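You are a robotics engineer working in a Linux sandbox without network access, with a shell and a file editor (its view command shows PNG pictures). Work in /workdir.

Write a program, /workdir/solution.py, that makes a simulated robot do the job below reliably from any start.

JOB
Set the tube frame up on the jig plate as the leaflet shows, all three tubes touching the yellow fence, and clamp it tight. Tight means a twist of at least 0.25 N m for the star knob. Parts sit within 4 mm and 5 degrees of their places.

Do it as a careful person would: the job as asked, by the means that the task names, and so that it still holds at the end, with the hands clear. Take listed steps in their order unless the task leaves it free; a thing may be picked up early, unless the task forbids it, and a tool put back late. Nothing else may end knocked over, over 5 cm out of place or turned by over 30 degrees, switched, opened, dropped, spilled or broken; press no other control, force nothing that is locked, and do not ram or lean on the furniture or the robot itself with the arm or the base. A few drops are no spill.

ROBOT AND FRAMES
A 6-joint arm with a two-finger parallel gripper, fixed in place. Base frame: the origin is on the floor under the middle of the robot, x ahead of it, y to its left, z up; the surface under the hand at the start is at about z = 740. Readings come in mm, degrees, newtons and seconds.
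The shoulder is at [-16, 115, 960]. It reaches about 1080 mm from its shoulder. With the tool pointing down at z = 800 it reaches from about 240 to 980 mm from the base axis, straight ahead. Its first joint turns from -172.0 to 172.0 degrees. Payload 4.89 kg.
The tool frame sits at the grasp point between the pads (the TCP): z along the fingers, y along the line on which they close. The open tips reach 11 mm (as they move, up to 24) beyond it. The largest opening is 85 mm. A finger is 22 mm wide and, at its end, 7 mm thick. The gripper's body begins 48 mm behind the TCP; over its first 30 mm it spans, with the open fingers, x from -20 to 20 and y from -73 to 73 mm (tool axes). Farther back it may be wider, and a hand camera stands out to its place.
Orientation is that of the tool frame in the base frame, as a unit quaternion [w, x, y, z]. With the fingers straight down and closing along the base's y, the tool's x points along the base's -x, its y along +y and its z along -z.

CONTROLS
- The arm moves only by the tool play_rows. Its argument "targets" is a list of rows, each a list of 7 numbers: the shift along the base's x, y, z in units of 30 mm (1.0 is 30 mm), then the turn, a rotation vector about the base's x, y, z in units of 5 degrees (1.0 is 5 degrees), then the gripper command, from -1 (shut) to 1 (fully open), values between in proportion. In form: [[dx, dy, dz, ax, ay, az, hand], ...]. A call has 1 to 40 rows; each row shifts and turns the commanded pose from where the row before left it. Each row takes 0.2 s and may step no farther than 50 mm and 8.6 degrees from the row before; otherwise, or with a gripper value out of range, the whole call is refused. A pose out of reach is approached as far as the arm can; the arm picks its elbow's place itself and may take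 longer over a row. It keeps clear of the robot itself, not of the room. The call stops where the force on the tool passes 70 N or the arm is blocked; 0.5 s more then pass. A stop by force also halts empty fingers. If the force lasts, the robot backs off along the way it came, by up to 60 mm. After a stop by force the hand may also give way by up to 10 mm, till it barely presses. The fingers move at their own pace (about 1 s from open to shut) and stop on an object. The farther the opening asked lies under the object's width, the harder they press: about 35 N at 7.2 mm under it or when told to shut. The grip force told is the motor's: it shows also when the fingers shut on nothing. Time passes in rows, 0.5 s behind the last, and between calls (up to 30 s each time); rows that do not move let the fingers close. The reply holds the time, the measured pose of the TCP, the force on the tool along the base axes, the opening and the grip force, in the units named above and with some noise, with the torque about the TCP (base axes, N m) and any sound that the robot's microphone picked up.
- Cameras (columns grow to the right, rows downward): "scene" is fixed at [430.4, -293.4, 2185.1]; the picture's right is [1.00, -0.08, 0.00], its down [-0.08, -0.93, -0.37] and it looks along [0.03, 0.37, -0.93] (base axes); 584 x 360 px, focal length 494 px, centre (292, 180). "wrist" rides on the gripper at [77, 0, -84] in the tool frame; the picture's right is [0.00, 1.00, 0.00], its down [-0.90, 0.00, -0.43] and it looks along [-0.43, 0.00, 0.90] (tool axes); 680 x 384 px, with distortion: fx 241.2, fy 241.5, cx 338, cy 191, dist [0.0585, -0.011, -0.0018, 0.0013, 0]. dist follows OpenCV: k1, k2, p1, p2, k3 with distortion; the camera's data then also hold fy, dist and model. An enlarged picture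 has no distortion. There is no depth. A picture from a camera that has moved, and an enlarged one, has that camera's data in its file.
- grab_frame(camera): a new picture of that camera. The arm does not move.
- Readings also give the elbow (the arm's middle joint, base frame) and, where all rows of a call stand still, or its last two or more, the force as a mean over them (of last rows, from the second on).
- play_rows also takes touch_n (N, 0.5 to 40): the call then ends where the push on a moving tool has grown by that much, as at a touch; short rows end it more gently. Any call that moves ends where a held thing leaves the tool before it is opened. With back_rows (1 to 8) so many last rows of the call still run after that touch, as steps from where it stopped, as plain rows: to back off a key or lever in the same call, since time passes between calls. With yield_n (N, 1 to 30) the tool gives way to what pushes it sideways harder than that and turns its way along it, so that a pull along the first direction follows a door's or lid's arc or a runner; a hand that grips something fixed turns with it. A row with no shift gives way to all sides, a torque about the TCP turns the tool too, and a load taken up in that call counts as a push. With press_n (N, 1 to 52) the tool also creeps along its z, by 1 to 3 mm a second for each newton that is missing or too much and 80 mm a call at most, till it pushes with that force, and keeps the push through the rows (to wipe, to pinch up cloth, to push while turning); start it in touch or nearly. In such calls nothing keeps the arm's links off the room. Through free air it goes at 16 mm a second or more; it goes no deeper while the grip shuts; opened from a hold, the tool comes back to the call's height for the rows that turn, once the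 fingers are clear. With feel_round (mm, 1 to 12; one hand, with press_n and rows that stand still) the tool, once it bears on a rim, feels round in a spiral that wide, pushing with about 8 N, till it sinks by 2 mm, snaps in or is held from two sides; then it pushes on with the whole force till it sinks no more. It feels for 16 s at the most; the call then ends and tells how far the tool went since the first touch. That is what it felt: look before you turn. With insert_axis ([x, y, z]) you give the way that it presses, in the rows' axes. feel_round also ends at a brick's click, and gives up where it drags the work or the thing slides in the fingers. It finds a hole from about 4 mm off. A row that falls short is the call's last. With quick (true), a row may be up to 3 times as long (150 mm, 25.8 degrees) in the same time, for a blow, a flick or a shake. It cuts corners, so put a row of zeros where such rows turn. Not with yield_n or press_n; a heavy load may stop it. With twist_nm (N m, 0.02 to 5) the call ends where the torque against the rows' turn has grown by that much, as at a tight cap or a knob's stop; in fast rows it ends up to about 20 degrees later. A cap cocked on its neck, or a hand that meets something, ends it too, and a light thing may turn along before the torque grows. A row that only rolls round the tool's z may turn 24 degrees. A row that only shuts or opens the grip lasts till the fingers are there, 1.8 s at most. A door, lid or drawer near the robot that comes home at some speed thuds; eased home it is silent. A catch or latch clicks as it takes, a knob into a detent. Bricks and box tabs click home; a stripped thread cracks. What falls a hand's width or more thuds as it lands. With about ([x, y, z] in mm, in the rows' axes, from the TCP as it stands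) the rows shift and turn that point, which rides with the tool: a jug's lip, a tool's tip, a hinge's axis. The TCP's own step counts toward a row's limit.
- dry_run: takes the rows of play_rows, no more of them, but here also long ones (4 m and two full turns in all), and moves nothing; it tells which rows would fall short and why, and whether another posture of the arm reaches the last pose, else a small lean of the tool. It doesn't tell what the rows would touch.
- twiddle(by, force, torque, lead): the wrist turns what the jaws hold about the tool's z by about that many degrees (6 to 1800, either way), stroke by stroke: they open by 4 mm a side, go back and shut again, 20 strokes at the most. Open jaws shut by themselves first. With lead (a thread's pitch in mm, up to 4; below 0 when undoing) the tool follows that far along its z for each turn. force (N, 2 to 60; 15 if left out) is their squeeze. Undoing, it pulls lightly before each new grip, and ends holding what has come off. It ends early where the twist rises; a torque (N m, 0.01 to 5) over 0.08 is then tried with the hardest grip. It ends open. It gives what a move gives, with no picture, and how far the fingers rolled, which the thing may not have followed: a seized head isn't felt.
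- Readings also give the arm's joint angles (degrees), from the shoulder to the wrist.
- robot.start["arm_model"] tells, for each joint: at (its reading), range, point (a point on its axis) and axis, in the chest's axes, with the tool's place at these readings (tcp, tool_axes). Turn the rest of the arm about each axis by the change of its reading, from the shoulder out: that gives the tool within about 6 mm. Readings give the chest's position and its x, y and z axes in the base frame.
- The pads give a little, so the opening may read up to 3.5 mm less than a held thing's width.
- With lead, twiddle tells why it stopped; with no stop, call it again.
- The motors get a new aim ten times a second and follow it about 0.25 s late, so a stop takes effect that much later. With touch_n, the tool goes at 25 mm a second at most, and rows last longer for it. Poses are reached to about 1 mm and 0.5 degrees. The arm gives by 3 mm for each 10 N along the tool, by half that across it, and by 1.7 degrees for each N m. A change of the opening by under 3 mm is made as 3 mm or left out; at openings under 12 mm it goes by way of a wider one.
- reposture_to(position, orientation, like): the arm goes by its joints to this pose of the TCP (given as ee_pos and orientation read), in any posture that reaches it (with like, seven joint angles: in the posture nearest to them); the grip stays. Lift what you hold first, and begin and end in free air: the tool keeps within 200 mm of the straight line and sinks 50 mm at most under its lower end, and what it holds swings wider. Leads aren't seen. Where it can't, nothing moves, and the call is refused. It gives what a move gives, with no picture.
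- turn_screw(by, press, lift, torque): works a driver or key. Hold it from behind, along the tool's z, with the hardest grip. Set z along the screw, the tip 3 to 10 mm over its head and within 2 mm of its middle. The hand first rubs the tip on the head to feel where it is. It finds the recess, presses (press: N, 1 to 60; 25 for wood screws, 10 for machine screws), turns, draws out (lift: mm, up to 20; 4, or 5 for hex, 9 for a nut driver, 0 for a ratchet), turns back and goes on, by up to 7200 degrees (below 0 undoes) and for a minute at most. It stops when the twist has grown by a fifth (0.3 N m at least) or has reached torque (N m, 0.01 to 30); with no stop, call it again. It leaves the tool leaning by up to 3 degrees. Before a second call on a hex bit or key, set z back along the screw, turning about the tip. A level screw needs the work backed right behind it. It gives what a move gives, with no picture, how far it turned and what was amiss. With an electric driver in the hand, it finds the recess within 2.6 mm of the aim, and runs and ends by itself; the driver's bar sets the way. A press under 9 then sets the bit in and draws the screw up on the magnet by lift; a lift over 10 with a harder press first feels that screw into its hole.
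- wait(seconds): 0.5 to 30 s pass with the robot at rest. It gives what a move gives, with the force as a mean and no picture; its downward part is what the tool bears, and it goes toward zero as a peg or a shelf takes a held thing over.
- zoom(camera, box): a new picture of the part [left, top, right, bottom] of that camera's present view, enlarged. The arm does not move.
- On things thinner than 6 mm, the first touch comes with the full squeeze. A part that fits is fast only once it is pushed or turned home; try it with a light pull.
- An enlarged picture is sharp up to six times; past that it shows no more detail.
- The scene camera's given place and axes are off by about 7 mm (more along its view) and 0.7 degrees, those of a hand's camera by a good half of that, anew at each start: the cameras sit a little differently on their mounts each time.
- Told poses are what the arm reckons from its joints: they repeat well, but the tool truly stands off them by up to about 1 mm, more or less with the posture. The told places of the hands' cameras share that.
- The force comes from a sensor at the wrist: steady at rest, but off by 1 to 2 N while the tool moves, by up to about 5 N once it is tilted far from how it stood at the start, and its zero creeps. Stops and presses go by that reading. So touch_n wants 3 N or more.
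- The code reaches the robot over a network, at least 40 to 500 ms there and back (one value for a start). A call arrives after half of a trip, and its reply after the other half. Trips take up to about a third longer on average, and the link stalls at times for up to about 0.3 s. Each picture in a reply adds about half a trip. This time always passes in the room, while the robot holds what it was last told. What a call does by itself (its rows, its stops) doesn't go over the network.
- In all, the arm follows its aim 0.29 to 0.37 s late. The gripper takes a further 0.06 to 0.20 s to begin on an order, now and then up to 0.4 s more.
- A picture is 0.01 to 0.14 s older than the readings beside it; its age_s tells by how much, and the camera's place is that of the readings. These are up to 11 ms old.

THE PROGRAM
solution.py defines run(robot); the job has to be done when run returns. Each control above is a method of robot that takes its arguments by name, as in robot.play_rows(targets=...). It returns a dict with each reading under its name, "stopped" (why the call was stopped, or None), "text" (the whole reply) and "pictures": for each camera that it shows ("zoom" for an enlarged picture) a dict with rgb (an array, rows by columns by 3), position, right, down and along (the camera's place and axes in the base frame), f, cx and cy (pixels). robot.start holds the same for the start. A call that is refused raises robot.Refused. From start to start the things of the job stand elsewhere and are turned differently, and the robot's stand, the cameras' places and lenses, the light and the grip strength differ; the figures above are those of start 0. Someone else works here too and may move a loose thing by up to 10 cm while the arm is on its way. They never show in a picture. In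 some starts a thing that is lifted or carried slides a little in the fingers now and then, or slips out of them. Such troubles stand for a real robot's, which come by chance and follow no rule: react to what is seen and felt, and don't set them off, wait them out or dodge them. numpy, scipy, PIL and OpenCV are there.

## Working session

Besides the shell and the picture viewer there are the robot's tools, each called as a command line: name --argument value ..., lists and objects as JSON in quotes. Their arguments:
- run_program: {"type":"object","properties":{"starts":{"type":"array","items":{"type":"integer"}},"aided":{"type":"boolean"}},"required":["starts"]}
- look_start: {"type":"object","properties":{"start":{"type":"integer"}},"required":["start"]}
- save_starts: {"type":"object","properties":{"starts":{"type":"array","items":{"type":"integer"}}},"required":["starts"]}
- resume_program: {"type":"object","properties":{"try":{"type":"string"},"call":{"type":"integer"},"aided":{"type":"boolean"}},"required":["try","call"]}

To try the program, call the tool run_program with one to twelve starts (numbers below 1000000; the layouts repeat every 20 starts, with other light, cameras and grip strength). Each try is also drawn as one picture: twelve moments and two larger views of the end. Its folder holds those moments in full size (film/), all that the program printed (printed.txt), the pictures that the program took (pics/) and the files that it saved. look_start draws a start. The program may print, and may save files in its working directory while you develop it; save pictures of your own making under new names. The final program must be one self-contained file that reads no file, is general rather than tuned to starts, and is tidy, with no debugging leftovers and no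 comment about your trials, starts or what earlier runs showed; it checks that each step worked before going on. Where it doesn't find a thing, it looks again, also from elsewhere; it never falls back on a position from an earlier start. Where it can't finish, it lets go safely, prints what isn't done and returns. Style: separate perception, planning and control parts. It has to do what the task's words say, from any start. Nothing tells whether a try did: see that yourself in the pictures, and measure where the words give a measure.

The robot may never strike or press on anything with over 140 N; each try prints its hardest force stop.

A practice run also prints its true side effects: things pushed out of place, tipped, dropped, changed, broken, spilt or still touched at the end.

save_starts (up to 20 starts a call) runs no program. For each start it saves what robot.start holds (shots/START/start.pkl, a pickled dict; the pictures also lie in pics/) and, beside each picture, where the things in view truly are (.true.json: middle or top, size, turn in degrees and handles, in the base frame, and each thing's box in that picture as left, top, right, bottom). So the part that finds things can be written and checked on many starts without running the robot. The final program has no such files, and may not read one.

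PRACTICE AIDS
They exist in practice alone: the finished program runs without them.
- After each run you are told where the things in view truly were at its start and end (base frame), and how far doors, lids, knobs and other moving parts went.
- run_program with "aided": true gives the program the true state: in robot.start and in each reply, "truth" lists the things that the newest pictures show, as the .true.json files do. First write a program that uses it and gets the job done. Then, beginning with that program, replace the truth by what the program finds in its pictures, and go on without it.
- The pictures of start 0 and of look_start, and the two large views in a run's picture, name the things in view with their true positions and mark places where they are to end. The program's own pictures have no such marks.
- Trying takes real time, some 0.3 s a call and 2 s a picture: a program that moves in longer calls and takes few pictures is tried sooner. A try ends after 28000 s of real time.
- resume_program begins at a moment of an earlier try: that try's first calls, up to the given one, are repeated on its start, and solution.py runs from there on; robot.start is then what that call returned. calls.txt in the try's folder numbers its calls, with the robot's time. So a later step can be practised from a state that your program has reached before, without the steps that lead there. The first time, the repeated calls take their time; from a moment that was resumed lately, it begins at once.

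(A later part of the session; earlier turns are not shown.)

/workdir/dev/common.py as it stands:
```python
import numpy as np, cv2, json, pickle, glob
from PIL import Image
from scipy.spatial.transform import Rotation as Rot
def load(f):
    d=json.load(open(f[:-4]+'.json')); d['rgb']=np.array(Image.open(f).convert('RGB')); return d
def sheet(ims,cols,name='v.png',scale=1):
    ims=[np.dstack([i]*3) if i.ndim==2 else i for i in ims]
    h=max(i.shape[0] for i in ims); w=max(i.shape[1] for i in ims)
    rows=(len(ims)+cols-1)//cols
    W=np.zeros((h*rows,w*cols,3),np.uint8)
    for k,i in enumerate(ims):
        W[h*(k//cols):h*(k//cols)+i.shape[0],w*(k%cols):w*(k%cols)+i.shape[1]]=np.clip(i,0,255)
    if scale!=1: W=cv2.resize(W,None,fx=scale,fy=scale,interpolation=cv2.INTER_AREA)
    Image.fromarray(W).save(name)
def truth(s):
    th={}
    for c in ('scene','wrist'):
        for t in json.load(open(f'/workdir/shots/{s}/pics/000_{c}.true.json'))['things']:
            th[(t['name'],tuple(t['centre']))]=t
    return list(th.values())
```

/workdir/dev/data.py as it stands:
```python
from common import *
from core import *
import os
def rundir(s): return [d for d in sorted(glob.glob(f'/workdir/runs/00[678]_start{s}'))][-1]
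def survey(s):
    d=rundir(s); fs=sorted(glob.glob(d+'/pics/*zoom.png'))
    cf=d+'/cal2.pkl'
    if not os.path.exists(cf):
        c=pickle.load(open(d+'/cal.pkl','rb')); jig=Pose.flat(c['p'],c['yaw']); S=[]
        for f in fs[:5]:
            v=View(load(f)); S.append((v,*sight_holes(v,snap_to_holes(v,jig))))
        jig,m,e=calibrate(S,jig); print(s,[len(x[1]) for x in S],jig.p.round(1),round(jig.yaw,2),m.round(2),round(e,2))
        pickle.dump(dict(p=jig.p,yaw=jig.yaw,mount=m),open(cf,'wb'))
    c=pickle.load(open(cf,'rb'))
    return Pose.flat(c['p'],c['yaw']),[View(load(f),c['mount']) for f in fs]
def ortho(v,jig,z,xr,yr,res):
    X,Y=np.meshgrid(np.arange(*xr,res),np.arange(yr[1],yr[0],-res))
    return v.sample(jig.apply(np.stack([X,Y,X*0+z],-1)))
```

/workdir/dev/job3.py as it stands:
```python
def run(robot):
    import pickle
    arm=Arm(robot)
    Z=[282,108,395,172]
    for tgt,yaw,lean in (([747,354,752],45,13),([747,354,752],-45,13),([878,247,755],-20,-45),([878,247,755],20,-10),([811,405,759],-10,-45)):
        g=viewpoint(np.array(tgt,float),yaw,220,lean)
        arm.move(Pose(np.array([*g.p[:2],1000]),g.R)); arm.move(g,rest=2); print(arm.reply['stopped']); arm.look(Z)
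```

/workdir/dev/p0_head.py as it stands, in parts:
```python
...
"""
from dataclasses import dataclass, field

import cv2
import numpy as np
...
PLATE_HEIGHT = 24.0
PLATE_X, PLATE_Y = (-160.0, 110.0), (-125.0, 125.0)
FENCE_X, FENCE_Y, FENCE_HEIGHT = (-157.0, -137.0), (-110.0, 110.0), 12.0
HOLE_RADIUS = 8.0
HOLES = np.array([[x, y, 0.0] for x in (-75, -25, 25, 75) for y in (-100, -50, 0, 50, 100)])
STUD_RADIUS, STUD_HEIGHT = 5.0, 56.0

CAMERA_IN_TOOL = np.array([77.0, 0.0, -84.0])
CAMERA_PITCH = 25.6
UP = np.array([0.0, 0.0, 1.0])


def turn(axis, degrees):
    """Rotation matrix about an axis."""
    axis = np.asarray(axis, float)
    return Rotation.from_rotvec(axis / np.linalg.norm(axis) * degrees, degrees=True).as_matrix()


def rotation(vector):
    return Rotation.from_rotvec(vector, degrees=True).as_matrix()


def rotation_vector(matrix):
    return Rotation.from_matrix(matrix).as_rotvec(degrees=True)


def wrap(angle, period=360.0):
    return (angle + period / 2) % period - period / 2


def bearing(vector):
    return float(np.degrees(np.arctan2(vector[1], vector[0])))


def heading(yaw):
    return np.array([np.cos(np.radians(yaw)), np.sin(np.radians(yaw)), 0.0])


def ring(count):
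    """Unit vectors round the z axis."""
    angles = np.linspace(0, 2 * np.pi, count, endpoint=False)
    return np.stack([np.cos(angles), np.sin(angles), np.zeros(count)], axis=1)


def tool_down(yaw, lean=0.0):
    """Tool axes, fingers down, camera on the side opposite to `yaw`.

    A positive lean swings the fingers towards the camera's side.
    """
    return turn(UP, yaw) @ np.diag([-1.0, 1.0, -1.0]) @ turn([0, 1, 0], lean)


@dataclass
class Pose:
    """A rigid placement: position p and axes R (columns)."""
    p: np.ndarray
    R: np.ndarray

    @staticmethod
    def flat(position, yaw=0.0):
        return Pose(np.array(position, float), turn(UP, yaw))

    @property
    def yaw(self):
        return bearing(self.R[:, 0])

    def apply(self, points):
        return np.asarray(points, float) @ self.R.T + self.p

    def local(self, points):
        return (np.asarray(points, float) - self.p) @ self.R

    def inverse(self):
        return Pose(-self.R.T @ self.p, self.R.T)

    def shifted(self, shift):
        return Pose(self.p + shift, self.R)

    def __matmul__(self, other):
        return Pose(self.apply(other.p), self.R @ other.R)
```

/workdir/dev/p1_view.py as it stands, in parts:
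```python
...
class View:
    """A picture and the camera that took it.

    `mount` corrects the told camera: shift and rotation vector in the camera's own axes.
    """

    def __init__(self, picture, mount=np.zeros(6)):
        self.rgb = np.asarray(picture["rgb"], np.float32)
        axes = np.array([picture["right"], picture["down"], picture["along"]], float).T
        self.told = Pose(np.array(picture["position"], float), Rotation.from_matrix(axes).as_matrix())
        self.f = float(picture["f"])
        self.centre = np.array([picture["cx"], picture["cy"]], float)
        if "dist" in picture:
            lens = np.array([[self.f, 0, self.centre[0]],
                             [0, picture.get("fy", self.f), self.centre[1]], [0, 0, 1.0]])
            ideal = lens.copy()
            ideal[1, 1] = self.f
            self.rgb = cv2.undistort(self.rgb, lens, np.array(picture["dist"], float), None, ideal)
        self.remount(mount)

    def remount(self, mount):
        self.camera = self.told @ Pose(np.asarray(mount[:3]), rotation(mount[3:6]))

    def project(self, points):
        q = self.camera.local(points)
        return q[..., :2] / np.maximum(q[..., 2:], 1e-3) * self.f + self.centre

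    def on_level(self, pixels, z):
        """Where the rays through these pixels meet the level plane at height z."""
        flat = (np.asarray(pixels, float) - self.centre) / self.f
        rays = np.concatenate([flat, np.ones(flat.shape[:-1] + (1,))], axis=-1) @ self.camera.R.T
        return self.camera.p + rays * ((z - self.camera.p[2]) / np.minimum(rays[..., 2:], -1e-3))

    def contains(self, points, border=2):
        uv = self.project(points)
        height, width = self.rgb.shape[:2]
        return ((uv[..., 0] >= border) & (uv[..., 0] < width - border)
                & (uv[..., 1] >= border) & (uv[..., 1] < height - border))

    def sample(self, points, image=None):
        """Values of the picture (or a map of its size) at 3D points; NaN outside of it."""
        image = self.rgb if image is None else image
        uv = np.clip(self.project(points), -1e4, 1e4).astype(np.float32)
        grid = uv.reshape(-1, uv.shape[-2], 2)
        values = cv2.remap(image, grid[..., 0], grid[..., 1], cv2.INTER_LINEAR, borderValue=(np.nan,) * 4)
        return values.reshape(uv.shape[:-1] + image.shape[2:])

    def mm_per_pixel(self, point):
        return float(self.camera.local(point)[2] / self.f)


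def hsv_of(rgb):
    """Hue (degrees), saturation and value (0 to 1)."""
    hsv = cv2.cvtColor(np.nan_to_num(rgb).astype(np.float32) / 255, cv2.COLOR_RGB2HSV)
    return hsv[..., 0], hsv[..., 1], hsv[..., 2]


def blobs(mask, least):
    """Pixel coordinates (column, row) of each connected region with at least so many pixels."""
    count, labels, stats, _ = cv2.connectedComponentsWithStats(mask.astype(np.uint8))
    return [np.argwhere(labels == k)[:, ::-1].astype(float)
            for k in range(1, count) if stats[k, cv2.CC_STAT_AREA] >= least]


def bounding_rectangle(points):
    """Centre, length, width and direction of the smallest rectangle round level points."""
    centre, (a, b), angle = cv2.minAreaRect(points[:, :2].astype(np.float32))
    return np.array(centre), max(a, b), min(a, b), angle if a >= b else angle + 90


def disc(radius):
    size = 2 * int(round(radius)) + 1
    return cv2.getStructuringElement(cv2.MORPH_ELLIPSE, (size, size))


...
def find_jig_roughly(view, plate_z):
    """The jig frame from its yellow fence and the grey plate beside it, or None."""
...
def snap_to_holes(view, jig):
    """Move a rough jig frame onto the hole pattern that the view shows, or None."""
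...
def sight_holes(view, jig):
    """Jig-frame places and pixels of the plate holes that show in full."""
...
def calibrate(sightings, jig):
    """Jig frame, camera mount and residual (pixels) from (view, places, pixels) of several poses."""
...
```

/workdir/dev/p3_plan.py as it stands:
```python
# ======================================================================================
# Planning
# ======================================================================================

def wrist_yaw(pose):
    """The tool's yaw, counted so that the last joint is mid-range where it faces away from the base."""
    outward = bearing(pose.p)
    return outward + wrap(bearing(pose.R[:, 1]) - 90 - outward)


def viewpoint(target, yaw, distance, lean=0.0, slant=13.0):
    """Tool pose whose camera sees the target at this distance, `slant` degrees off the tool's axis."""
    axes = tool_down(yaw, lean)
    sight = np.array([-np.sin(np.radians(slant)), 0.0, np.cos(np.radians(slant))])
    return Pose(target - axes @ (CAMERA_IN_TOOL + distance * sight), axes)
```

View /workdir/v.png

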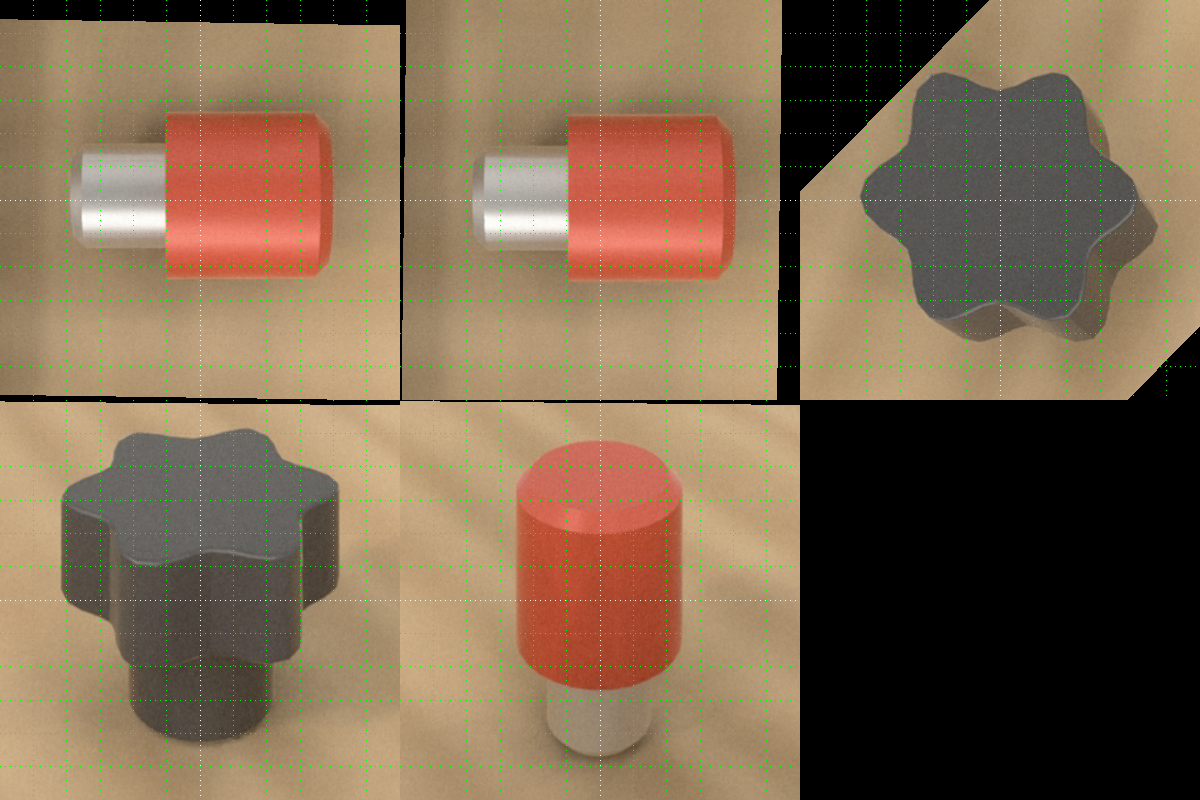

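```bash
cd /workdir/dev; python3 - <<'EOF'
s=open('p0_head.py').read()
s=s.replace("from dataclasses import dataclass, field\n","from dataclasses import dataclass\nfrom itertools import product\n")
s=s.replace('''STUD_RADIUS, STUD_HEIGHT = 5.0, 56.0
''','''STUD_HEIGHT = 56.0
RACK_X, RACK_Y, RACK_HEIGHT = (167.0, 213.0), (-115.0, 115.0), 22.0
BENCH_X, BENCH_Y = (-660.0, 620.0), (-300.0, 420.0)
LEAFLET_WIDTH, LEAFLET_LEAN = 420.0, 30.0

PIN_RADIUS, PIN_HEAD, PIN_SHANK = 12.5, 24.0, 14.0
TUBE_SIDE, LONG_TUBE_LENGTH, SHORT_TUBE_LENGTH = 30.0, 200.0, 113.0
BAR_LENGTH, BAR_WIDTH, BAR_HEIGHT = 170.0, 25.0, 14.0
KNOB_FLATS, KNOB_STAR, KNOB_HUB = 37.0, 15.0, 16.0
''')
s=s.replace('''CAMERA_PITCH = 25.6
UP = np.array([0.0, 0.0, 1.0])
''','''FORWARD, LEFT, UP = np.eye(3)
NOUGHT = np.zeros(3)
''').replace("turn([0, 1, 0], lean)","turn(LEFT, lean)")
s+='''@dataclass
class Solid:
    """A box whose edges along z are rounded off: a cylinder if it has no flats."""
    pose: Pose
    half: np.ndarray
    radius: float = 0.0

    @staticmethod
    def box(x, y, z):
        spans = np.array([x, y, z], float)
        return Solid(Pose.flat(spans.mean(axis=1)), np.abs(spans[:, 1] - spans[:, 0]) / 2)

    @staticmethod
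    def cylinder(radius, z):
        return Solid(Pose.flat([0, 0, np.mean(z)]), np.array([0, 0, abs(z[1] - z[0]) / 2]), radius)

    def placed(self, pose):
        return Solid(pose @ self.pose, self.half, self.radius)

    def distance(self, points):
        """Signed distance from the surface, negative inside."""
        q = np.abs(self.pose.local(points)) - self.half
        x, y, top = q[..., 0], q[..., 1], q[..., 2]
        side = np.hypot(np.maximum(x, 0), np.maximum(y, 0)) + np.minimum(np.maximum(x, y), 0) - self.radius
        return np.hypot(np.maximum(side, 0), np.maximum(top, 0)) + np.minimum(np.maximum(side, top), 0)

    def skin(self, spacing):
        """Points all over the surface."""
        reach = self.half + [self.radius, self.radius, 0]
        grid = np.array(list(product(*(np.linspace(-r, r, int(np.ceil(2 * r / spacing)) + 1) for r in reach))))
        grid = grid[np.any(np.isclose(np.abs(grid), reach), axis=1)]
        if self.radius:
            grid[:, :2] *= np.minimum(1, self.radius / np.maximum(np.hypot(grid[:, 0], grid[:, 1]), 1e-6))[:, None]
        return self.pose.apply(grid)


def clearance(points, solids):
    """Each point's distance from the nearest solid."""
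    return np.min([solid.distance(points) for solid in solids] or [np.full(points.shape[:-1], np.inf)], axis=0)


def tip_reach(opening):
    """How far the finger tips reach beyond the TCP."""
    return float(np.interp(opening, [0, 25, 37, 45, 55, 70, 85], [24, 23.8, 23, 22, 20.2, 16.5, 11]))


def finger_solids(opening):
    """Pads, their backs and the knuckles, in the tool frame."""
    tip, face = tip_reach(opening), opening / 2
    return [Solid.box((-half_width, half_width), (side * (face + inner), side * (face + outer)), (tip - top, tip - bottom))
            for half_width, inner, outer, bottom, top in ((11, 0, 7, 0, 38), (8, 7, 13.2, 6, 43), (14, 0, 13, 38, 62),
                                                          (11, 13, 33, 44, 62))
            for side in (-1, 1)]


def palm_solids():
    """Linkage, housing, camera and wrist flange, in the tool frame."""
    return [Solid.box((-19, 19), (-70, 70), (-95, -46)), Solid.box((-55, 0), (-20, 20), (-122, -84)),
            Solid.box((30, 100), (-20, 20), (-125, -82)), Solid.cylinder(42, (-200, -90))]


def jig_solids():
    """Plate, fence, stud and pin rack, in the jig frame."""
    table = -PLATE_HEIGHT
    return [Solid.box(PLATE_X, PLATE_Y, (table, 0)), Solid.box(FENCE_X, FENCE_Y, (0, FENCE_HEIGHT)),
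            Solid.cylinder(10, (0, 8)), Solid.cylinder(5, (0, STUD_HEIGHT)),
            Solid.box(RACK_X, RACK_Y, (table, table + RACK_HEIGHT)), Solid.box((178, 202), (-138, 138), (table, table + 6))]


def leaflet_solids():
    """The leaning board and its prop; the origin is the middle of its lower edge, y points behind it."""
    x = (-LEAFLET_WIDTH / 2 - 3, LEAFLET_WIDTH / 2 + 3)
    board = Solid.box(x, (0, 25), (0, 310)).placed(Pose(NOUGHT, turn(FORWARD, -LEAFLET_LEAN)))
    return [board, Solid.box(x, (40, 195), (0, 65)), Solid.box(x, (90, 190), (0, 150)), Solid.box(x, (140, 180), (0, 240))]


@dataclass(eq=False)
class Shape:
    """A kind of part, centred on the piece of it that is gripped.

    `hull` spans the outline that stands out in a picture, `tint` weighs the colour channels
    so that the part is brighter than what is round it, `rests` are the ways in which it
    can lie (axes, height of its centre), the proper one first.
    """
    name: str
    count: int
    solids: list
    hull: np.ndarray
    tint: tuple
    rests: list
    length: float
    is_round: bool = False
    longest_edge: float = np.inf


def beam_shape(name, count, length, width, height, tint, outline_levels):
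    hull = np.array(list(product((-length / 2, length / 2), (-width / 2, width / 2), outline_levels)))
    rests = [(np.eye(3), height / 2)] + [(turn(FORWARD, 90), width / 2)] * (width != height)
    body = Solid.box((-length / 2, length / 2), (-width / 2, width / 2), (-height / 2, height / 2))
    return Shape(name, count, [body], hull, tint, rests, length)


def pin_shape():
    half, chamfer = PIN_HEAD / 2, 2.0
    hull = np.concatenate([ring(48) * radius + UP * z for radius, z in
                           ((PIN_RADIUS, -half), (PIN_RADIUS, half - chamfer), (PIN_RADIUS - chamfer, half))])
    solids = [Solid.cylinder(PIN_RADIUS, (-half, half)), Solid.cylinder(HOLE_RADIUS, (-half - PIN_SHANK, -half))]
    rests = [(np.eye(3), half + PIN_SHANK), (turn(LEFT, 90), PIN_RADIUS), (turn(LEFT, 180), half)]
    return Shape("stop pin", 4, solids, hull, (1.0, -1.3, 0.0), rests, PIN_HEAD + PIN_SHANK, is_round=True)


def knob_shape():
    half = KNOB_STAR / 2
    star = ring(96) * (18.5 + 2.4 * np.cos(6 * np.linspace(0, 2 * np.pi, 96, endpoint=False)))[:, None]
    hull = np.concatenate([star + UP * half, star - UP * half, ring(48) * 10.7 - UP * (half + KNOB_HUB)])
    solids = [Solid.cylinder(20.5, (-half, half)), Solid.cylinder(10.7, (-half - KNOB_HUB, -half))]
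    rests = [(np.eye(3), half + KNOB_HUB), (turn(LEFT, 90) @ turn(UP, 90), KNOB_FLATS / 2), (turn(LEFT, 180), half)]
    return Shape("star knob", 1, solids, hull, (-1.0, 0.0, 0.0), rests, 42.0, is_round=True, longest_edge=3.0)


PIN = pin_shape()
KNOB = knob_shape()
LONG_TUBE = beam_shape("long tube", 2, LONG_TUBE_LENGTH, TUBE_SIDE, TUBE_SIDE, (0.0, 0.0, 1.0), [TUBE_SIDE / 2])
SHORT_TUBE = beam_shape("short tube", 1, SHORT_TUBE_LENGTH, TUBE_SIDE, TUBE_SIDE, (0.0, 0.0, 1.0), [TUBE_SIDE / 2])
BAR = beam_shape("clamp bar", 1, BAR_LENGTH, BAR_WIDTH, BAR_HEIGHT, (-1.0, 0.0, 1.0), [-BAR_HEIGHT / 2, BAR_HEIGHT / 2])
SHAPES = (PIN, LONG_TUBE, SHORT_TUBE, BAR, KNOB)


@dataclass(eq=False)
class Part:
    """A part where it was seen; `support` (0 to 1) is the share of its outline that the pictures bear out."""
    shape: Shape
    pose: Pose
    support: float = 0.0

    def solids(self):
        return [solid.placed(self.pose) for solid in self.shape.solids]


'''
open('p0_head.py','w').write(s)
s=open('p1_view.py').read()
s=s.replace('''    `mount` corrects the told camera: shift and rotation vector in the camera's own axes.
''','''    `mount` corrects the told camera: shift and rotation vector in the camera's own axes.
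    `screens` are solids that may stand in the way of the camera.
''').replace("def __init__(self, picture, mount=np.zeros(6)):\n","def __init__(self, picture, mount=np.zeros(6), screens=()):\n        self.screens = list(screens)\n")
s=s.replace('''    def mm_per_pixel(self, point):
        return float(self.camera.local(point)[2] / self.f)
''','''    def shows(self, points, solids=()):
        """Whether each point is in the picture, with no screen and none of the solids before it."""
        shares = np.concatenate([np.linspace(0.02, 0.2, 10), np.linspace(0.24, 0.92, 18)])
        rays = points[:, None] + (self.camera.p - points)[:, None] * shares[None, :, None]
        return self.contains(points) & (clearance(rays, self.screens + list(solids)).min(axis=1) > -1.0)

    def mm_per_pixel(self, points):
        return self.camera.local(points)[..., 2] / self.f

    def tinted(self, tint):
        """One weighted channel, scaled so that the brightness of the picture does not matter."""
        if tint not in self.tints:
            self.tints[tint] = self.rgb @ np.array(tint, np.float32) / max(float(self.rgb.mean()), 40.0)
        return self.tints[tint]
''').replace("        self.remount(mount)\n\n","        self.tints = {}\n        self.remount(mount)\n\n",1)
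open('p1_view.py','w').write(s)
EOF
cat > p2_parts.py <<'EOF'
# ======================================================================================
# Perception: fitting a part's outline
# ======================================================================================

FLAT = (30.0, 30.0, 0.01, 0.01, 0.01, 30.0)
FREE = (30.0, 30.0, 10.0, 10.0, 10.0, 30.0)


def outline(view, part):
    """Points along the part's silhouette, their outward directions in the picture and their side (0 to 3)."""
    hull = part.shape.hull
    corners = part.pose.apply(hull)
    uv = view.project(corners)
    start = cv2.convexHull(uv.astype(np.float32), returnPoints=False).ravel()
    end = np.roll(start, -1)
    along = uv[end] - uv[start]
    normals = along[:, ::-1] * [1, -1] / np.maximum(np.linalg.norm(along, axis=1), 1e-6)[:, None]
    normals *= np.sign(np.sum(normals * (uv[start] - uv[start].mean(axis=0)), axis=1))[:, None]
    lengths = np.linalg.norm(corners[end] - corners[start], axis=1)
    lengths *= np.linalg.norm(hull[end, :2] - hull[start, :2], axis=1) < part.shape.longest_edge
    weights = np.minimum(lengths, 60.0)
    marks = np.concatenate([[0], np.cumsum(weights)])
    stations = (np.arange(72) + 0.5) / 72 * marks[-1]
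    edge = np.searchsorted(marks, stations) - 1
    share = (stations - marks[edge]) / weights[edge]
    points = corners[start[edge]] + share[:, None] * (corners[end[edge]] - corners[start[edge]])
    angles = np.degrees(np.arctan2(normals[:, 1], normals[:, 0]))
    sides = np.round((angles[edge] - angles[lengths.argmax()]) / 90).astype(int) % 4
    return points, normals[edge], sides


def edge_offsets(view, tint, points, normals, window):
    """How far outside each outline point (mm) the tint falls off most steeply; NaN where it does not."""
    scale = view.mm_per_pixel(points)
    reach = np.maximum(window / scale, 3.0)
    steps = np.linspace(-1, 1, 41)
    uv = view.project(points)[:, None] + normals[:, None] * (reach[:, None] * steps)[..., None]
    image = view.tinted(tint)
    ahead, behind = (cv2.remap(image, *np.moveaxis((uv + shift * normals[:, None]).astype(np.float32), -1, 0),
                               cv2.INTER_LINEAR, borderMode=cv2.BORDER_REPLICATE) for shift in (1.2, -1.2))
    fall = ndimage.gaussian_filter1d(behind - ahead, 1.5, axis=1, mode="nearest")
    best = (fall * np.exp(-0.7 * steps ** 2)).argmax(axis=1)
    rows = np.arange(len(points))
    near = np.clip(best[:, None] + np.arange(-4, 5), 0, 40)
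    best = near[rows, fall[rows[:, None], near].argmax(axis=1)]
    inner = np.clip(best, 1, 39)
    left, peak, right = (fall[rows, inner + k] for k in (-1, 0, 1))
    fraction = np.clip(0.5 * (left - right) / np.minimum(left - 2 * peak + right, -1e-9), -1, 1)
    offsets = (steps[inner] + fraction / 20) * reach * scale
    return np.where((peak > 0.04) & (best == inner), offsets, np.nan)


def fit_part(views, part, freedom, axes=np.eye(3), solids=(), windows=(6.0, 4.0, 2.5, 1.5, 1.2), whole=False):
    """Move a part until its outline lies on the edges in the views.

    `freedom` is the expected size of the three shifts and three turns about `axes`.  With
    `whole`, a side of the outline that is out of sight counts against the support.
    """
    stiffness = np.diag(1 / np.square(freedom))
    change, pose = np.zeros(6), part.pose
    for window in windows:
        normal_matrix, gradient = stiffness.copy(), -stiffness @ change
        for view in views:
            points, normals, _ = outline(view, Part(part.shape, pose))
            offsets = edge_offsets(view, part.shape.tint, points, normals, window)
            good = np.isfinite(offsets) & view.shows(points, solids)
            points, normals, offsets = points[good], normals[good], offsets[good]
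            flat = (view.project(points) - view.centre) / view.f
            pushes = np.column_stack([normals, -np.sum(normals * flat, axis=1)]) @ view.camera.R.T
            jacobian = np.column_stack([pushes @ axes, np.radians(np.cross(points - pose.p, pushes)) @ axes])
            weights = 1 / (1 + (offsets / (0.4 * window)) ** 2) ** 2 / 0.5 ** 2
            normal_matrix += jacobian.T @ (jacobian * weights[:, None])
            gradient += jacobian.T @ (offsets * weights)
        change = change + np.linalg.solve(normal_matrix, gradient)
        pose = Pose(part.pose.p + axes @ change[:3], rotation(axes @ change[3:]) @ part.pose.R)
    fitted = Part(part.shape, pose)
    fitted.support = min(outline_support(view, fitted, solids, whole) for view in views)
    return fitted


def outline_support(view, part, solids, whole):
    """Mean of how well the whole outline, and its worst side, lie on edges."""
    points, normals, sides = outline(view, part)
    shown = view.shows(points, solids)
    offsets = np.nan_to_num(edge_offsets(view, part.shape.tint, points, normals, 2.0), nan=9.0)
    hits = np.exp(-0.5 * (offsets / np.maximum(0.6, 0.9 * view.mm_per_pixel(points))) ** 2)
    by_side = [hits[shown & (sides == side)].mean() for side in range(4) if np.sum(shown & (sides == side)) >= 3]
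    if len(by_side) < (4 if whole else 3):
        return 0.0
    return float(hits[shown].mean() + min(by_side)) / 2


# ======================================================================================
# Perception: finding things on the bench
# ======================================================================================

CELL = 2.0


def bench_grid(jig, z):
    """Points of the level z (jig frame) over the bench, rows along y and columns along x."""
    x, y = np.meshgrid(np.arange(*BENCH_X, CELL), np.arange(*BENCH_Y, CELL))
    return jig.apply(np.stack([x, y, np.full_like(x, z)], axis=-1))


def turned_maps(maps, yaw):
    """Maps turned so that the direction yaw runs along their rows, and the way back for a (column, row)."""
    height, width = maps[0].shape
    cosine, sine = np.abs(heading(yaw)[:2])
    size = (int(width * cosine + height * sine), int(width * sine + height * cosine))
    matrix = cv2.getRotationMatrix2D((width / 2, height / 2), yaw, 1.0)
    matrix[:, 2] += np.array(size) / 2 - [width / 2, height / 2]
    back = cv2.invertAffineTransform(matrix)
    return [cv2.warpAffine(image, matrix, size) for image in maps], lambda cell: back @ np.append(cell, 1.0)


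def strip_mean(image, x, y):
    """For each cell, the mean over the strip that spans x and y (mm) from it."""
    size = (max(1, round((x[1] - x[0]) / CELL)), max(1, round((y[1] - y[0]) / CELL)))
    shift = np.float32([[1, 0, -np.mean(x) / CELL - 0.5 * (size[0] % 2 == 0)],
                        [0, 1, -np.mean(y) / CELL - 0.5 * (size[1] % 2 == 0)]])
    return cv2.warpAffine(cv2.blur(image, size, borderType=cv2.BORDER_CONSTANT), shift, image.shape[::-1])


def peaks(score, least):
    """(score, (column, row)) of the best cell of each region that scores at least so much."""
    return [(score[cells[:, 1].astype(int), cells[:, 0].astype(int)].max(),
             cells[score[cells[:, 1].astype(int), cells[:, 0].astype(int)].argmax()])
            for cells in blobs(score > least, 1)]


def wood_mask(view):
    hue, saturation, value = hsv_of(view.rgb)
    return ((hue > 18) & (hue < 50) & (saturation > 0.24) & (saturation < 0.66) & (value > 0.2)).astype(np.float32)


def find_table(views, jig):
    """Outline (jig frame) of the wooden top round the jig."""
    grid = bench_grid(jig, -PLATE_HEIGHT)
    wood = np.max([np.nan_to_num(view.sample(grid, wood_mask(view))) for view in views], axis=0) > 0.5
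    cells = max(blobs(cv2.morphologyEx(wood.astype(np.uint8), cv2.MORPH_OPEN, disc(6)), 1), key=len)
    return cv2.convexHull((cells * CELL + [BENCH_X[0], BENCH_Y[0]]).astype(np.float32))


def find_leaflet(views, jig):
    """Frame of the leaflet, from its white lower edge with wood before it and at its ends; or None."""
    grid = bench_grid(jig, -PLATE_HEIGHT)
    woods, whites = [], []
    for view in views:
        _, saturation, value = hsv_of(view.rgb)
        wood = wood_mask(view)
        white = (saturation < 0.2) & (value > 0.85 * np.median(value[wood > 0]))
        woods.append(np.nan_to_num(view.sample(grid, wood)))
        whites.append(np.nan_to_num(view.sample(grid, white.astype(np.float32))))
    maps = [np.max(woods, axis=0), np.max(whites, axis=0)]
    half = LEAFLET_WIDTH / 2
    best, best_score = None, 0.55
    for yaw in np.arange(-45, 45.1, 1.0):
        (wood, white), back = turned_maps(maps, yaw)
        edge = np.minimum(strip_mean(white, (-half, half), (1, 7)), strip_mean(wood, (-half, half), (-7, -1)))
        ends = strip_mean(wood, (-half - 40, -half - 10), (0, 12)) + strip_mean(wood, (half + 10, half + 40), (0, 12))
        score = edge * (0.25 + 0.375 * ends)
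        if score.max() > best_score:
            place = back(np.unravel_index(score.argmax(), score.shape)[::-1]) * CELL + [BENCH_X[0], BENCH_Y[0]]
            best, best_score = jig @ Pose.flat([*place, -PLATE_HEIGHT], yaw), score.max()
    return best


def tube_guesses(view, jig, z):
    """(shape, centre, yaw) of the bright, colourless strips at the level z that are as large as a tube."""
    grid = bench_grid(jig, z - jig.p[2])
    colours = view.sample(grid)
    rows, columns = np.nonzero(np.isfinite(colours[..., 0]))
    if not len(rows):
        return []
    window = np.s_[rows.min():rows.max() + 1, columns.min():columns.max() + 1]
    colours, grid = colours[window], grid[window]
    _, saturation, _ = hsv_of(colours)
    blue = np.nan_to_num(colours[..., 2]) / max(float(np.nanmedian(colours[..., 2])), 30.0)
    plain = ((saturation < 0.27) & (blue > 0.8)).astype(np.float32)
    side, found = TUBE_SIDE / 2, []
    for yaw in np.arange(0, 180, 3.0):
        (bright, grey), back = turned_maps([blue, plain], yaw)
        for shape in (LONG_TUBE, SHORT_TUBE):
            half = shape.length / 2
            falls = [strip_mean(bright, (-half, half), sorted((s * (side - 7), s * (side - 1))))
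                     - strip_mean(bright, (-half, half), sorted((s * (side + 1), s * (side + 7)))) for s in (-1, 1)]
            falls += [strip_mean(bright, sorted((s * (half - 7), s * (half - 1))), (-10, 10))
                      - strip_mean(bright, sorted((s * (half + 1), s * (half + 7))), (-10, 10)) for s in (-1, 1)]
            score = np.min(falls, axis=0) * (strip_mean(grey, (4 - half, half - 4), (-9, 9)) > 0.93)
            for value, cell in peaks(score, 0.12):
                centre = grid[0, 0] + jig.R[:, :2] @ back(cell) * CELL
                found.append((value, shape, centre, jig.yaw + yaw))
    guesses = []
    for _, shape, centre, yaw in sorted(found, key=lambda entry: -entry[0]):
        if all(shape is not other or np.linalg.norm(centre - place) > 20 for other, place, _ in guesses):
            guesses.append((shape, centre, yaw))
    return guesses


def colour_blobs(view, shape, z):
    """Pixels of the regions that have the colour of a pin, the bar or the knob."""
    pixel = view.mm_per_pixel(view.on_level(np.array(view.rgb.shape[1::-1]) / 2, z))
    hue, saturation, value = hsv_of(cv2.GaussianBlur(view.rgb, (0, 0), 1.0))
    if shape is PIN:
        mask = (np.abs(wrap(hue - 3)) < 13) & (saturation > 0.45) & (value > 0.15)
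    elif shape is BAR:
        mask = (np.abs(hue - 222) < 22) & (saturation > 0.42) & (value > 0.15)
    else:
        fine, coarse = (cv2.morphologyEx(value, cv2.MORPH_CLOSE, disc(min(radius / pixel, 60))) for radius in (10, 32))
        mask = (fine < 0.8 * coarse) & (saturation < 0.3) & (value < 0.5)
    mask = cv2.morphologyEx(mask.astype(np.uint8), cv2.MORPH_OPEN, disc(max(1, (6 if shape is KNOB else 2) / pixel)))
    return blobs(mask, (900 if shape is BAR else 200) / pixel ** 2)


def resting_poses(shape, centre_on, level, yaw=None):
    """The ways in which a part may lie on a level; centre_on(z) is its centre, were that at the height z."""
    poses = []
    for axes, height in shape.rests:
        if not shape.is_round:
            yaws = [yaw]
        elif abs(axes[2, 2]) < 0.5:
            yaws = np.arange(0, 360, 45)
        else:
            yaws = (0, 20, 40) if shape is KNOB else (0,)
        poses += [Pose(centre_on(level + height), turn(UP, angle) @ axes) for angle in yaws]
    return poses


class Bench:
    """What is known of the work place: the fixed things, and the parts where they were last seen."""

    def __init__(self, jig):
        self.jig = jig
        self.table_z = jig.p[2] - PLATE_HEIGHT
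        self.table = None
        self.fixtures = [solid.placed(jig) for solid in jig_solids()]
        self.leaflet = []
        self.loose = []
        self.mounted = []

    def solids(self, but=None):
        """Everything that stands on the table."""
        parts = [part for part in self.loose + self.mounted if part is not but]
        return self.fixtures + self.leaflet + [solid for part in parts for solid in part.solids()]

    def from_edge(self, point):
        """How far inside of the table's edge a point is."""
        return cv2.pointPolygonTest(self.table, tuple(map(float, self.jig.local(point)[:2])), True)

    def levels_at(self, point):
        """The heights on which a part near this point may rest."""
        x, y, _ = self.jig.local(point)
        outside = max(PLATE_X[0] - x, x - PLATE_X[1], abs(y) - PLATE_Y[1])
        return [self.table_z] * (outside > -30) + [self.jig.p[2]] * (outside < 20)

    def guesses(self, view, shapes):
        """For each thing in the view that may be a part: its shape and the poses that it may have."""
        found = []
        if LONG_TUBE in shapes or SHORT_TUBE in shapes:
            for level in (self.table_z, self.jig.p[2]):
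                found += [(shape, [Pose.flat(top - UP * TUBE_SIDE / 2, yaw)])
                          for shape, top, yaw in tube_guesses(view, self.jig, level + TUBE_SIDE)
                          if shape in shapes and level in self.levels_at(top)]
        for shape in set(shapes) & {PIN, BAR, KNOB}:
            for pixels in colour_blobs(view, shape, self.table_z):
                centre, length, _, yaw = bounding_rectangle(view.on_level(pixels, self.table_z + 15))
                if 0.5 < length / shape.length < 2.0:
                    middle = view.project(np.append(centre, self.table_z + 15))
                    found.append((shape, [pose for level in self.levels_at(np.append(centre, 0)) for pose in
                                          resting_poses(shape, lambda z: view.on_level(middle, z), level, yaw)]))
        return [(shape, poses) for shape, poses in found
                if self.from_edge(poses[0].p) > 0 and view.shows(poses[0].p[None], self.leaflet)[0]]

    def detect(self, view, shapes=SHAPES):
        """The parts that the view shows in full, best first."""
        parts = []
        for shape, poses in self.guesses(view, shapes):
            fits = [fit_part([view], Part(shape, pose), FLAT, solids=self.fixtures[:2] + self.leaflet[:1], whole=True)
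                    for pose in poses]
            parts.append(max(fits, key=lambda part: part.support + 0.05 * part.pose.R[2, 2]))
        return distinct([part for part in parts if part.support > 0.4])


def overlap(one, other):
    """Whether two sightings claim the same place."""
    return any(solid.distance(np.append(b.pose.p[:2], a.pose.p[2])) < 4 for a, b in ((one, other), (other, one))
               for solid in a.solids())


def distinct(parts):
    """The best sighting of each place."""
    kept = []
    for part in sorted(parts, key=lambda part: -part.support):
        if not any(overlap(part, other) for other in kept):
            kept.append(part)
    return kept


EOF
cat > mk.sh <<'EOF'
cd /workdir/dev
cat p0_head.py p1_view.py p2_parts.py p3_plan.py p4_arm.py > core.py
cat core.py ${1:-p5_job.py} > ../solution.py
EOF
sh mk.sh job3.py
cat > t8.py <<'EOF'
from data import *
import time,sys
NAMES={'stop pin':PIN,'long square tube':LONG_TUBE,'short square tube':SHORT_TUBE,'clamp bar':BAR,'star knob':KNOB}
def tool_of(v):
    c=np.array([[0,1,0],[-.9018,0,-.4322],[-.4322,0,.9018]]).T
    return v.told@Pose(CAMERA_IN_TOOL,c).inverse()
def prep(v,w=85):
    T=tool_of(v); v.screens=[s.placed(T) for s in finger_solids(w)+palm_solids()[:1]]; return v
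if __name__=='__main__':
  for s in map(int,sys.argv[1:]):
    jig,vs=survey(s); vs=[prep(v) for v in vs]
    b=Bench(jig); t=time.time(); b.table=find_table(vs,jig); L=find_leaflet(vs,jig); t1=time.time()-t
    if L is not None: b.leaflet=[x.placed(L) for x in leaflet_solids()]
    t=time.time(); ps=distinct([p for v in vs[5:] for p in b.detect(v)]); t2=time.time()-t
    out=[]
    T=[t for t in truth(s) if t['name'] in NAMES]
    for p in ps:
        c=[t for t in T if NAMES[t['name']] is p.shape]; t=min(c,key=lambda t:np.linalg.norm(t['centre'][:2]-p.pose.p[:2])); e=np.linalg.norm(t['centre'][:2]-p.pose.p[:2])
        out.append(f"{p.shape.name[:3] if p.shape is not PIN else 'pin'}:{e:.0f}/{p.support:.2f}"+('' if p.pose.R[2,2]>.9 else f'(R{p.pose.R[2,2]:.0f})')+(f'FALSE{jig.local(p.pose.p).round()}' if e>15 else ''))
        if e<15: T.remove(t)
    print(s,None if L is None else (jig.local(L.p)[:2].round().tolist(),round(L.yaw)),f'{t1:.1f}s {t2:.1f}s',' '.join(out),'MISS',[(t['name'][:6],jig.local(t['centre'])[:2].round().tolist()) for t in T])
EOF
(python3 t8.py 0 1 2 3 4 5 6 7 8 9 > o1.txt 2>&1 & python3 t8.py 10 11 12 13 14 15 16 17 18 19 > o2.txt 2>&1; wait); cat o1.txt o2.txt
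```

```text
Traceback (most recent call last):
  File "/workdir/dev/t8.py", line 14, in <module>
    t=time.time(); ps=distinct([p for v in vs[5:] for p in b.detect(v)]); t2=time.time()-t
                                                           ~~~~~~~~^^^
  File "/workdir/dev/core.py", line 729, in detect
    for shape, poses in self.guesses(view, shapes):
                        ~~~~~~~~~~~~^^^^^^^^^^^^^^
  File "/workdir/dev/core.py", line 715, in guesses
    if shape in shapes and level in self.levels_at(top)]
                                    ~~~~~~~~~~~~~~^^^^^
  File "/workdir/dev/core.py", line 706, in levels_at
    return [self.table_z] * (outside > -30) + [self.jig.p[2]] * (outside < 20)
           ~~~~~~~~~~~~~~~^~~~~~~~~~~~~~~~~
TypeError: can't multiply sequence by non-int of type 'numpy.bool'
Traceback (most recent call last):
  File "/workdir/dev/t8.py", line 14, in <module>
    t=time.time(); ps=distinct([p for v in vs[5:] for p in b.detect(v)]); t2=time.time()-t
                                                           ~~~~~~~~^^^
  File "/workdir/dev/core.py", line 729, in detect
    for shape, poses in self.guesses(view, shapes):
                        ~~~~~~~~~~~~^^^^^^^^^^^^^^
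  File "/workdir/dev/core.py", line 715, in guesses
    if shape in shapes and level in self.levels_at(top)]
                                    ~~~~~~~~~~~~~~^^^^^
  File "/workdir/dev/core.py", line 706, in levels_at
    return [self.table_z] * (outside > -30) + [self.jig.p[2]] * (outside < 20)
           ~~~~~~~~~~~~~~~^~~~~~~~~~~~~~~~~
TypeError: can't multiply sequence by non-int of type 'numpy.bool'
```

```bash
cd /workdir/dev; python3 - <<'EOF'
s=open('p2_parts.py').read()
s=s.replace("return [self.table_z] * (outside > -30) + [self.jig.p[2]] * (outside < 20)","return [z for z, possible in ((self.table_z, outside > -30), (self.jig.p[2], outside < 20)) if possible]")
open('p2_parts.py','w').write(s)
EOF
sh mk.sh job3.py; export OMP_NUM_THREADS=1 OPENBLAS_NUM_THREADS=1; (python3 t8.py 0 1 2 3 4 5 6 7 8 9 > o1.txt 2>&1 & python3 t8.py 10 11 12 13 14 15 16 17 18 19 > o2.txt 2>&1; wait); cat o1.txt o2.txt
```

```text
0 ([-32.0, 271.0], -44) 1.6s 10.1s lon:0/0.97 sho:2/0.97 pin:1/0.95 lon:1/0.94 pin:2/0.93 pin:1/0.92 cla:1/0.89 MISS [('stop p', [152.0, -177.0]), ('star k', [277.0, -162.0])]
1 ([-230.0, 3.0], -89) 1.5s 9.9s pin:0/0.97 pin:2/0.90(R-1) lon:1/0.85 cla:0/0.44 sho:204/0.41FALSE[-237.  -42.   -9.] MISS [('stop p', [196.0, -125.0]), ('stop p', [357.0, -119.0]), ('long s', [-237.0, 2.0]), ('short ', [-439.0, -74.0]), ('star k', [271.0, -129.0])]
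2 ([-115.0, 233.0], -38) 1.3s 9.4s cla:1/0.98 pin:1/0.97(R-1) lon:0/0.96 pin:5/0.94(R-1) sta:5/0.89(R-1) MISS [('stop p', [143.0, -145.0]), ('stop p', [-111.0, -150.0]), ('long s', [-251.0, -95.0]), ('short ', [-371.0, -89.0])]
3 ([86.0, 239.0], -38) 1.3s 9.1s lon:1/0.97 sho:1/0.96 pin:6/0.95(R-1) pin:1/0.93 pin:1/0.87 sta:251/0.48(R-0)FALSE[ 99. 103.  -6.] MISS [('stop p', [-42.0, -169.0]), ('long s', [-379.0, -95.0]), ('clamp ', [330.0, -75.0]), ('star k', [57.0, -144.0])]
Traceback (most recent call last):
  File "/workdir/dev/t8.py", line 18, in <module>
    c=[t for t in T if NAMES[t['name']] is p.shape]; t=min(c,key=lambda t:np.linalg.norm(t['centre'][:2]-p.pose.p[:2])); e=np.linalg.norm(t['centre'][:2]-p.pose.p[:2])
                                                       ~~~^^^^^^^^^^^^^^^^^^^^^^^^^^^^^^^^^^^^^^^^^^^^^^^^^^^^^^^^^^^^^
ValueError: min() iterable argument is empty
10 ([-58.0, 237.0], -37) 1.6s 10.3s sho:1/0.99 cla:1/0.99 lon:1/0.98 pin:0/0.96(R-1) pin:4/0.95(R-1) pin:6/0.93(R-1) pin:1/0.86 MISS [('long s', [-203.0, -81.0]), ('star k', [197.0, -166.0])]
Traceback (most recent call last):
  File "/workdir/dev/t8.py", line 18, in <module>
    c=[t for t in T if NAMES[t['name']] is p.shape]; t=min(c,key=lambda t:np.linalg.norm(t['centre'][:2]-p.pose.p[:2])); e=np.linalg.norm(t['centre'][:2]-p.pose.p[:2])
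                                                       ~~~^^^^^^^^^^^^^^^^^^^^^^^^^^^^^^^^^^^^^^^^^^^^^^^^^^^^^^^^^^^^^
ValueError: min() iterable argument is empty
```

```bash
cd /workdir/dev; cat > p3_plan.py <<'EOF'
# ======================================================================================
# Planning: the arm's reach
# ======================================================================================

class Reach:
    """Which tool poses the arm can take, from the link lengths in its model."""

    def __init__(self, start):
        model = start["arm_model"]
        chest = Pose(np.array(start["chest position"], float), np.array(start["chest axes"], float).T)
        points, axes = np.array(model["point"], float), np.array(model["axis"], float)
        crossing = points[6] + axes[6] * ((points[5] - points[6]) @ axes[6])

        def across(vector):
            return float(np.linalg.norm(np.cross(vector, axes[1])))

        self.shoulder = chest.apply([points[0][0], points[0][1], points[1][2]])
        self.arm_length = across(points[3] - points[1]) + across(points[4] - points[3])
        self.side_offset = float((crossing - points[0]) @ axes[1])
        self.wrist_length = across(crossing - points[4])
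        self.hand_length = float(np.linalg.norm(model["tcp"] - crossing))

    def wrist(self, pose):
        """The first joint's angle and the centres of the three wrist housings, from the hand back."""
        last = pose.p - pose.R[:, 2] * self.hand_length
        out = last - self.shoulder
        base = bearing(out) - np.degrees(np.arcsin(np.clip(self.side_offset / np.hypot(out[0], out[1]), -1, 1)))
        sideways = heading(base + 90)
        link = np.cross(pose.R[:, 2], sideways)
        middle = last - link / max(np.linalg.norm(link), 1e-6) * self.wrist_length
        return base, np.array([last, middle, middle - sideways * self.side_offset])

    def allows(self, pose, spare=14.0):
        base, (last, middle, first) = self.wrist(pose)
        stretch = np.linalg.norm(first - self.shoulder)
        roll = np.degrees(np.arccos(np.clip(pose.R[:, 0] @ (middle - last) / self.wrist_length, -1, 1)))
        return (230 < stretch < self.arm_length - spare and roll < 165
                and abs(pose.R[:, 2] @ heading(base + 90)) < 0.85 and abs(self.yaw(pose) - base) < 165)

    def yaw(self, pose):
        """The tool's yaw, counted from the middle of the last joint's range."""
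        base, _ = self.wrist(pose)
        return base + wrap(bearing(pose.R[:, 1]) - 90 - base)

    def between(self, start, goal, stride, swing):
        """Even steps from one pose to another that turn the wrist the way on which it has room."""
        yaws = [self.yaw(pose) for pose in (start, goal)]
        rests = [turn(UP, -yaw) @ pose.R for yaw, pose in zip(yaws, (start, goal))]
        tilt, spin, shift = rotation_vector(rests[1] @ rests[0].T), yaws[1] - yaws[0], goal.p - start.p
        count = int(np.ceil(max(np.linalg.norm(shift) / stride, (abs(spin) + np.linalg.norm(tilt)) / swing, 1)))
        return [Pose(start.p + t * shift, turn(UP, yaws[0] + t * spin) @ rotation(t * tilt) @ rests[0])
                for t in np.linspace(0, 1, count + 1)]


def viewpoint(target, yaw, distance, lean=0.0, slant=12.0):
    """Tool pose whose camera sees the target at this distance, `slant` degrees off the tool's axis."""
    axes = tool_down(yaw, lean)
    sight = np.array([-np.sin(np.radians(slant)), 0.0, np.cos(np.radians(slant))])
    return Pose(target - axes @ (CAMERA_IN_TOOL + distance * sight), axes)


EOF
cat > p4_arm.py <<'EOF'
# ======================================================================================
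# Control
# ======================================================================================

class Trouble(Exception):
    """A step did not work; the message tells what was seen or felt."""


class Arm:
    """Moves the tool along straight lines, works the fingers and takes pictures."""

    ROW_SHIFT, ROW_TURN, FULL_OPENING = 30.0, 5.0, 85.0
    WIDE = (113, 0, 567, 256)

    def __init__(self, robot):
        self.robot = robot
        self.reach = Reach(robot.start)
        self.mount = np.zeros(6)
        self.note(robot.start)
        self.opening = min(self.width, self.FULL_OPENING)
        self.lens = View(robot.start["pictures"]["wrist"])
        self.lens_in_tool = self.pose.inverse() @ self.lens.told

    def note(self, reply):
        w, x, y, z = reply["orientation"]
        self.pose = Pose(np.array(reply["ee_pos"], float), Rotation.from_quat([x, y, z, w]).as_matrix())
        self.force = np.array(reply["ft_force"], float)
        self.width = float(reply["width"])
        self.reply = reply
        return reply

    def play(self, steps, **options):
        """Play (shift, rotation vector) steps; returns why they were stopped, or None."""
        hand = 2 * self.opening / self.FULL_OPENING - 1
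        rows = [[*(shift / self.ROW_SHIFT).tolist(), *(spin / self.ROW_TURN).tolist(), hand] for shift, spin in steps]
        for first in range(0, len(rows), 40):
            if self.note(self.robot.play_rows(targets=rows[first:first + 40], **options))["stopped"]:
                break
        return self.reply["stopped"]

    def move(self, *goals, stride=40.0, swing=8.0, rest=1, **options):
        """Go through the goals in turn; returns why the move was stopped, or None."""
        steps = []
        for start, goal in zip((self.pose,) + goals, goals):
            poses = self.reach.between(start, goal, stride, swing)
            steps += [(b.p - a.p, rotation_vector(b.R @ a.R.T)) for a, b in zip(poses, poses[1:])]
        return self.play(steps + [(NOUGHT, NOUGHT)] * rest, **options)

    def look(self, box=WIDE):
        picture = self.robot.zoom(camera="wrist", box=[int(v) for v in box])["pictures"]["zoom"]
        hand = finger_solids(self.width) + palm_solids()[:1]
        return View(picture, self.mount, [solid.placed(self.pose) for solid in hand])

    def look_at(self, points, margin=10.0):
        """An enlarged picture of these points and so many mm round them."""
        self.lens.told = self.pose @ self.lens_in_tool
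        self.lens.remount(self.mount)
        uv = self.lens.project(points)
        size = np.array(self.lens.rgb.shape[1::-1], float)
        pad = margin / self.lens.mm_per_pixel(points.mean(axis=0))
        low, high = np.clip(uv.min(axis=0) - pad, 0, size), np.clip(uv.max(axis=0) + pad, 0, size)
        half = size / 2 * np.clip(np.max((high - low) / size), 1 / 5, 0.9)
        middle = np.clip((low + high) / 2, half, size - half)
        return self.look((*(middle - half), *(middle + half)))


EOF
cat > job4.py <<'EOF'
def run(robot):
    import pickle
    arm=Arm(robot)
    js=[find_jig_roughly(View(robot.start['pictures'][c]),764) for c in ('wrist','scene')]
    jig=[j for j in js if j is not None][0]
    F=jig.yaw+90
    sightings=[]
    for k,(aim,dy,dist,lean) in enumerate((((0,0),0,340,0),((-130,0),0,300,0),((130,0),0,300,0),((0,0),-90,260,0),((0,0),-45,260,-25),((0,0),45,260,18),((0,0),90,260,0))):
        arm.move(viewpoint(jig.apply([*aim,0]),F+dy,dist,lean),rest=2)
        v=arm.look()
        if k==0: jig=snap_to_holes(v,jig)
        pl,px=sight_holes(v,snap_to_holes(v,jig)); sightings.append((v,pl,px))
    jig,arm.mount,err=calibrate(sightings,jig)
    print('cal',[len(s[1]) for s in sightings],jig.p.round(1),round(jig.yaw,2),arm.mount.round(1),round(err,2))
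    for k,x in enumerate((320,0,-350)):
        for y,lean in ((-150,0),(-90,-22))[::1 if k%2==0 else -1]:
            R=tool_down(F,lean); g=Pose(jig.apply([x,y,410])-R@CAMERA_IN_TOOL,R)
            st=arm.move(g,rest=2)
            if st or not arm.reach.allows(g): print(x,y,st,arm.reach.allows(g))
            arm.look()
    pickle.dump(dict(p=jig.p,yaw=jig.yaw,mount=arm.mount),open('cal2.pkl','wb'))
EOF
sh mk.sh job4.py; python3 -c "
from data import *
st=pickle.load(open('/workdir/shots/0/start.pkl','rb')); r=Reach(st); print(vars(r)); P=Pose(np.array(st['ee_pos']),tool_down(0)); print(r.wrist(P), r.allows(P))
print([x for x in range(100,1100,5) if r.allows(Pose(np.array([x,0,800.]),tool_down(0)),0)][::-1][0])"
```

```text
{'shoulder': array([6.000e+01, 1.200e-02, 9.597e+02]), 'arm_length': 816.9899458739583, 'side_offset': 133.95085987188995, 'wrist_length': 100.02805082302591, 'hand_length': 241.99454342729564}
(np.float64(33.43436886049985), array([[ 473.6       ,  433.6       , 1341.99454343],
       [ 390.12484036,  378.48640209, 1341.99454343],
       [ 463.92927592,  266.7020644 , 1341.99454343]])) True
980
```

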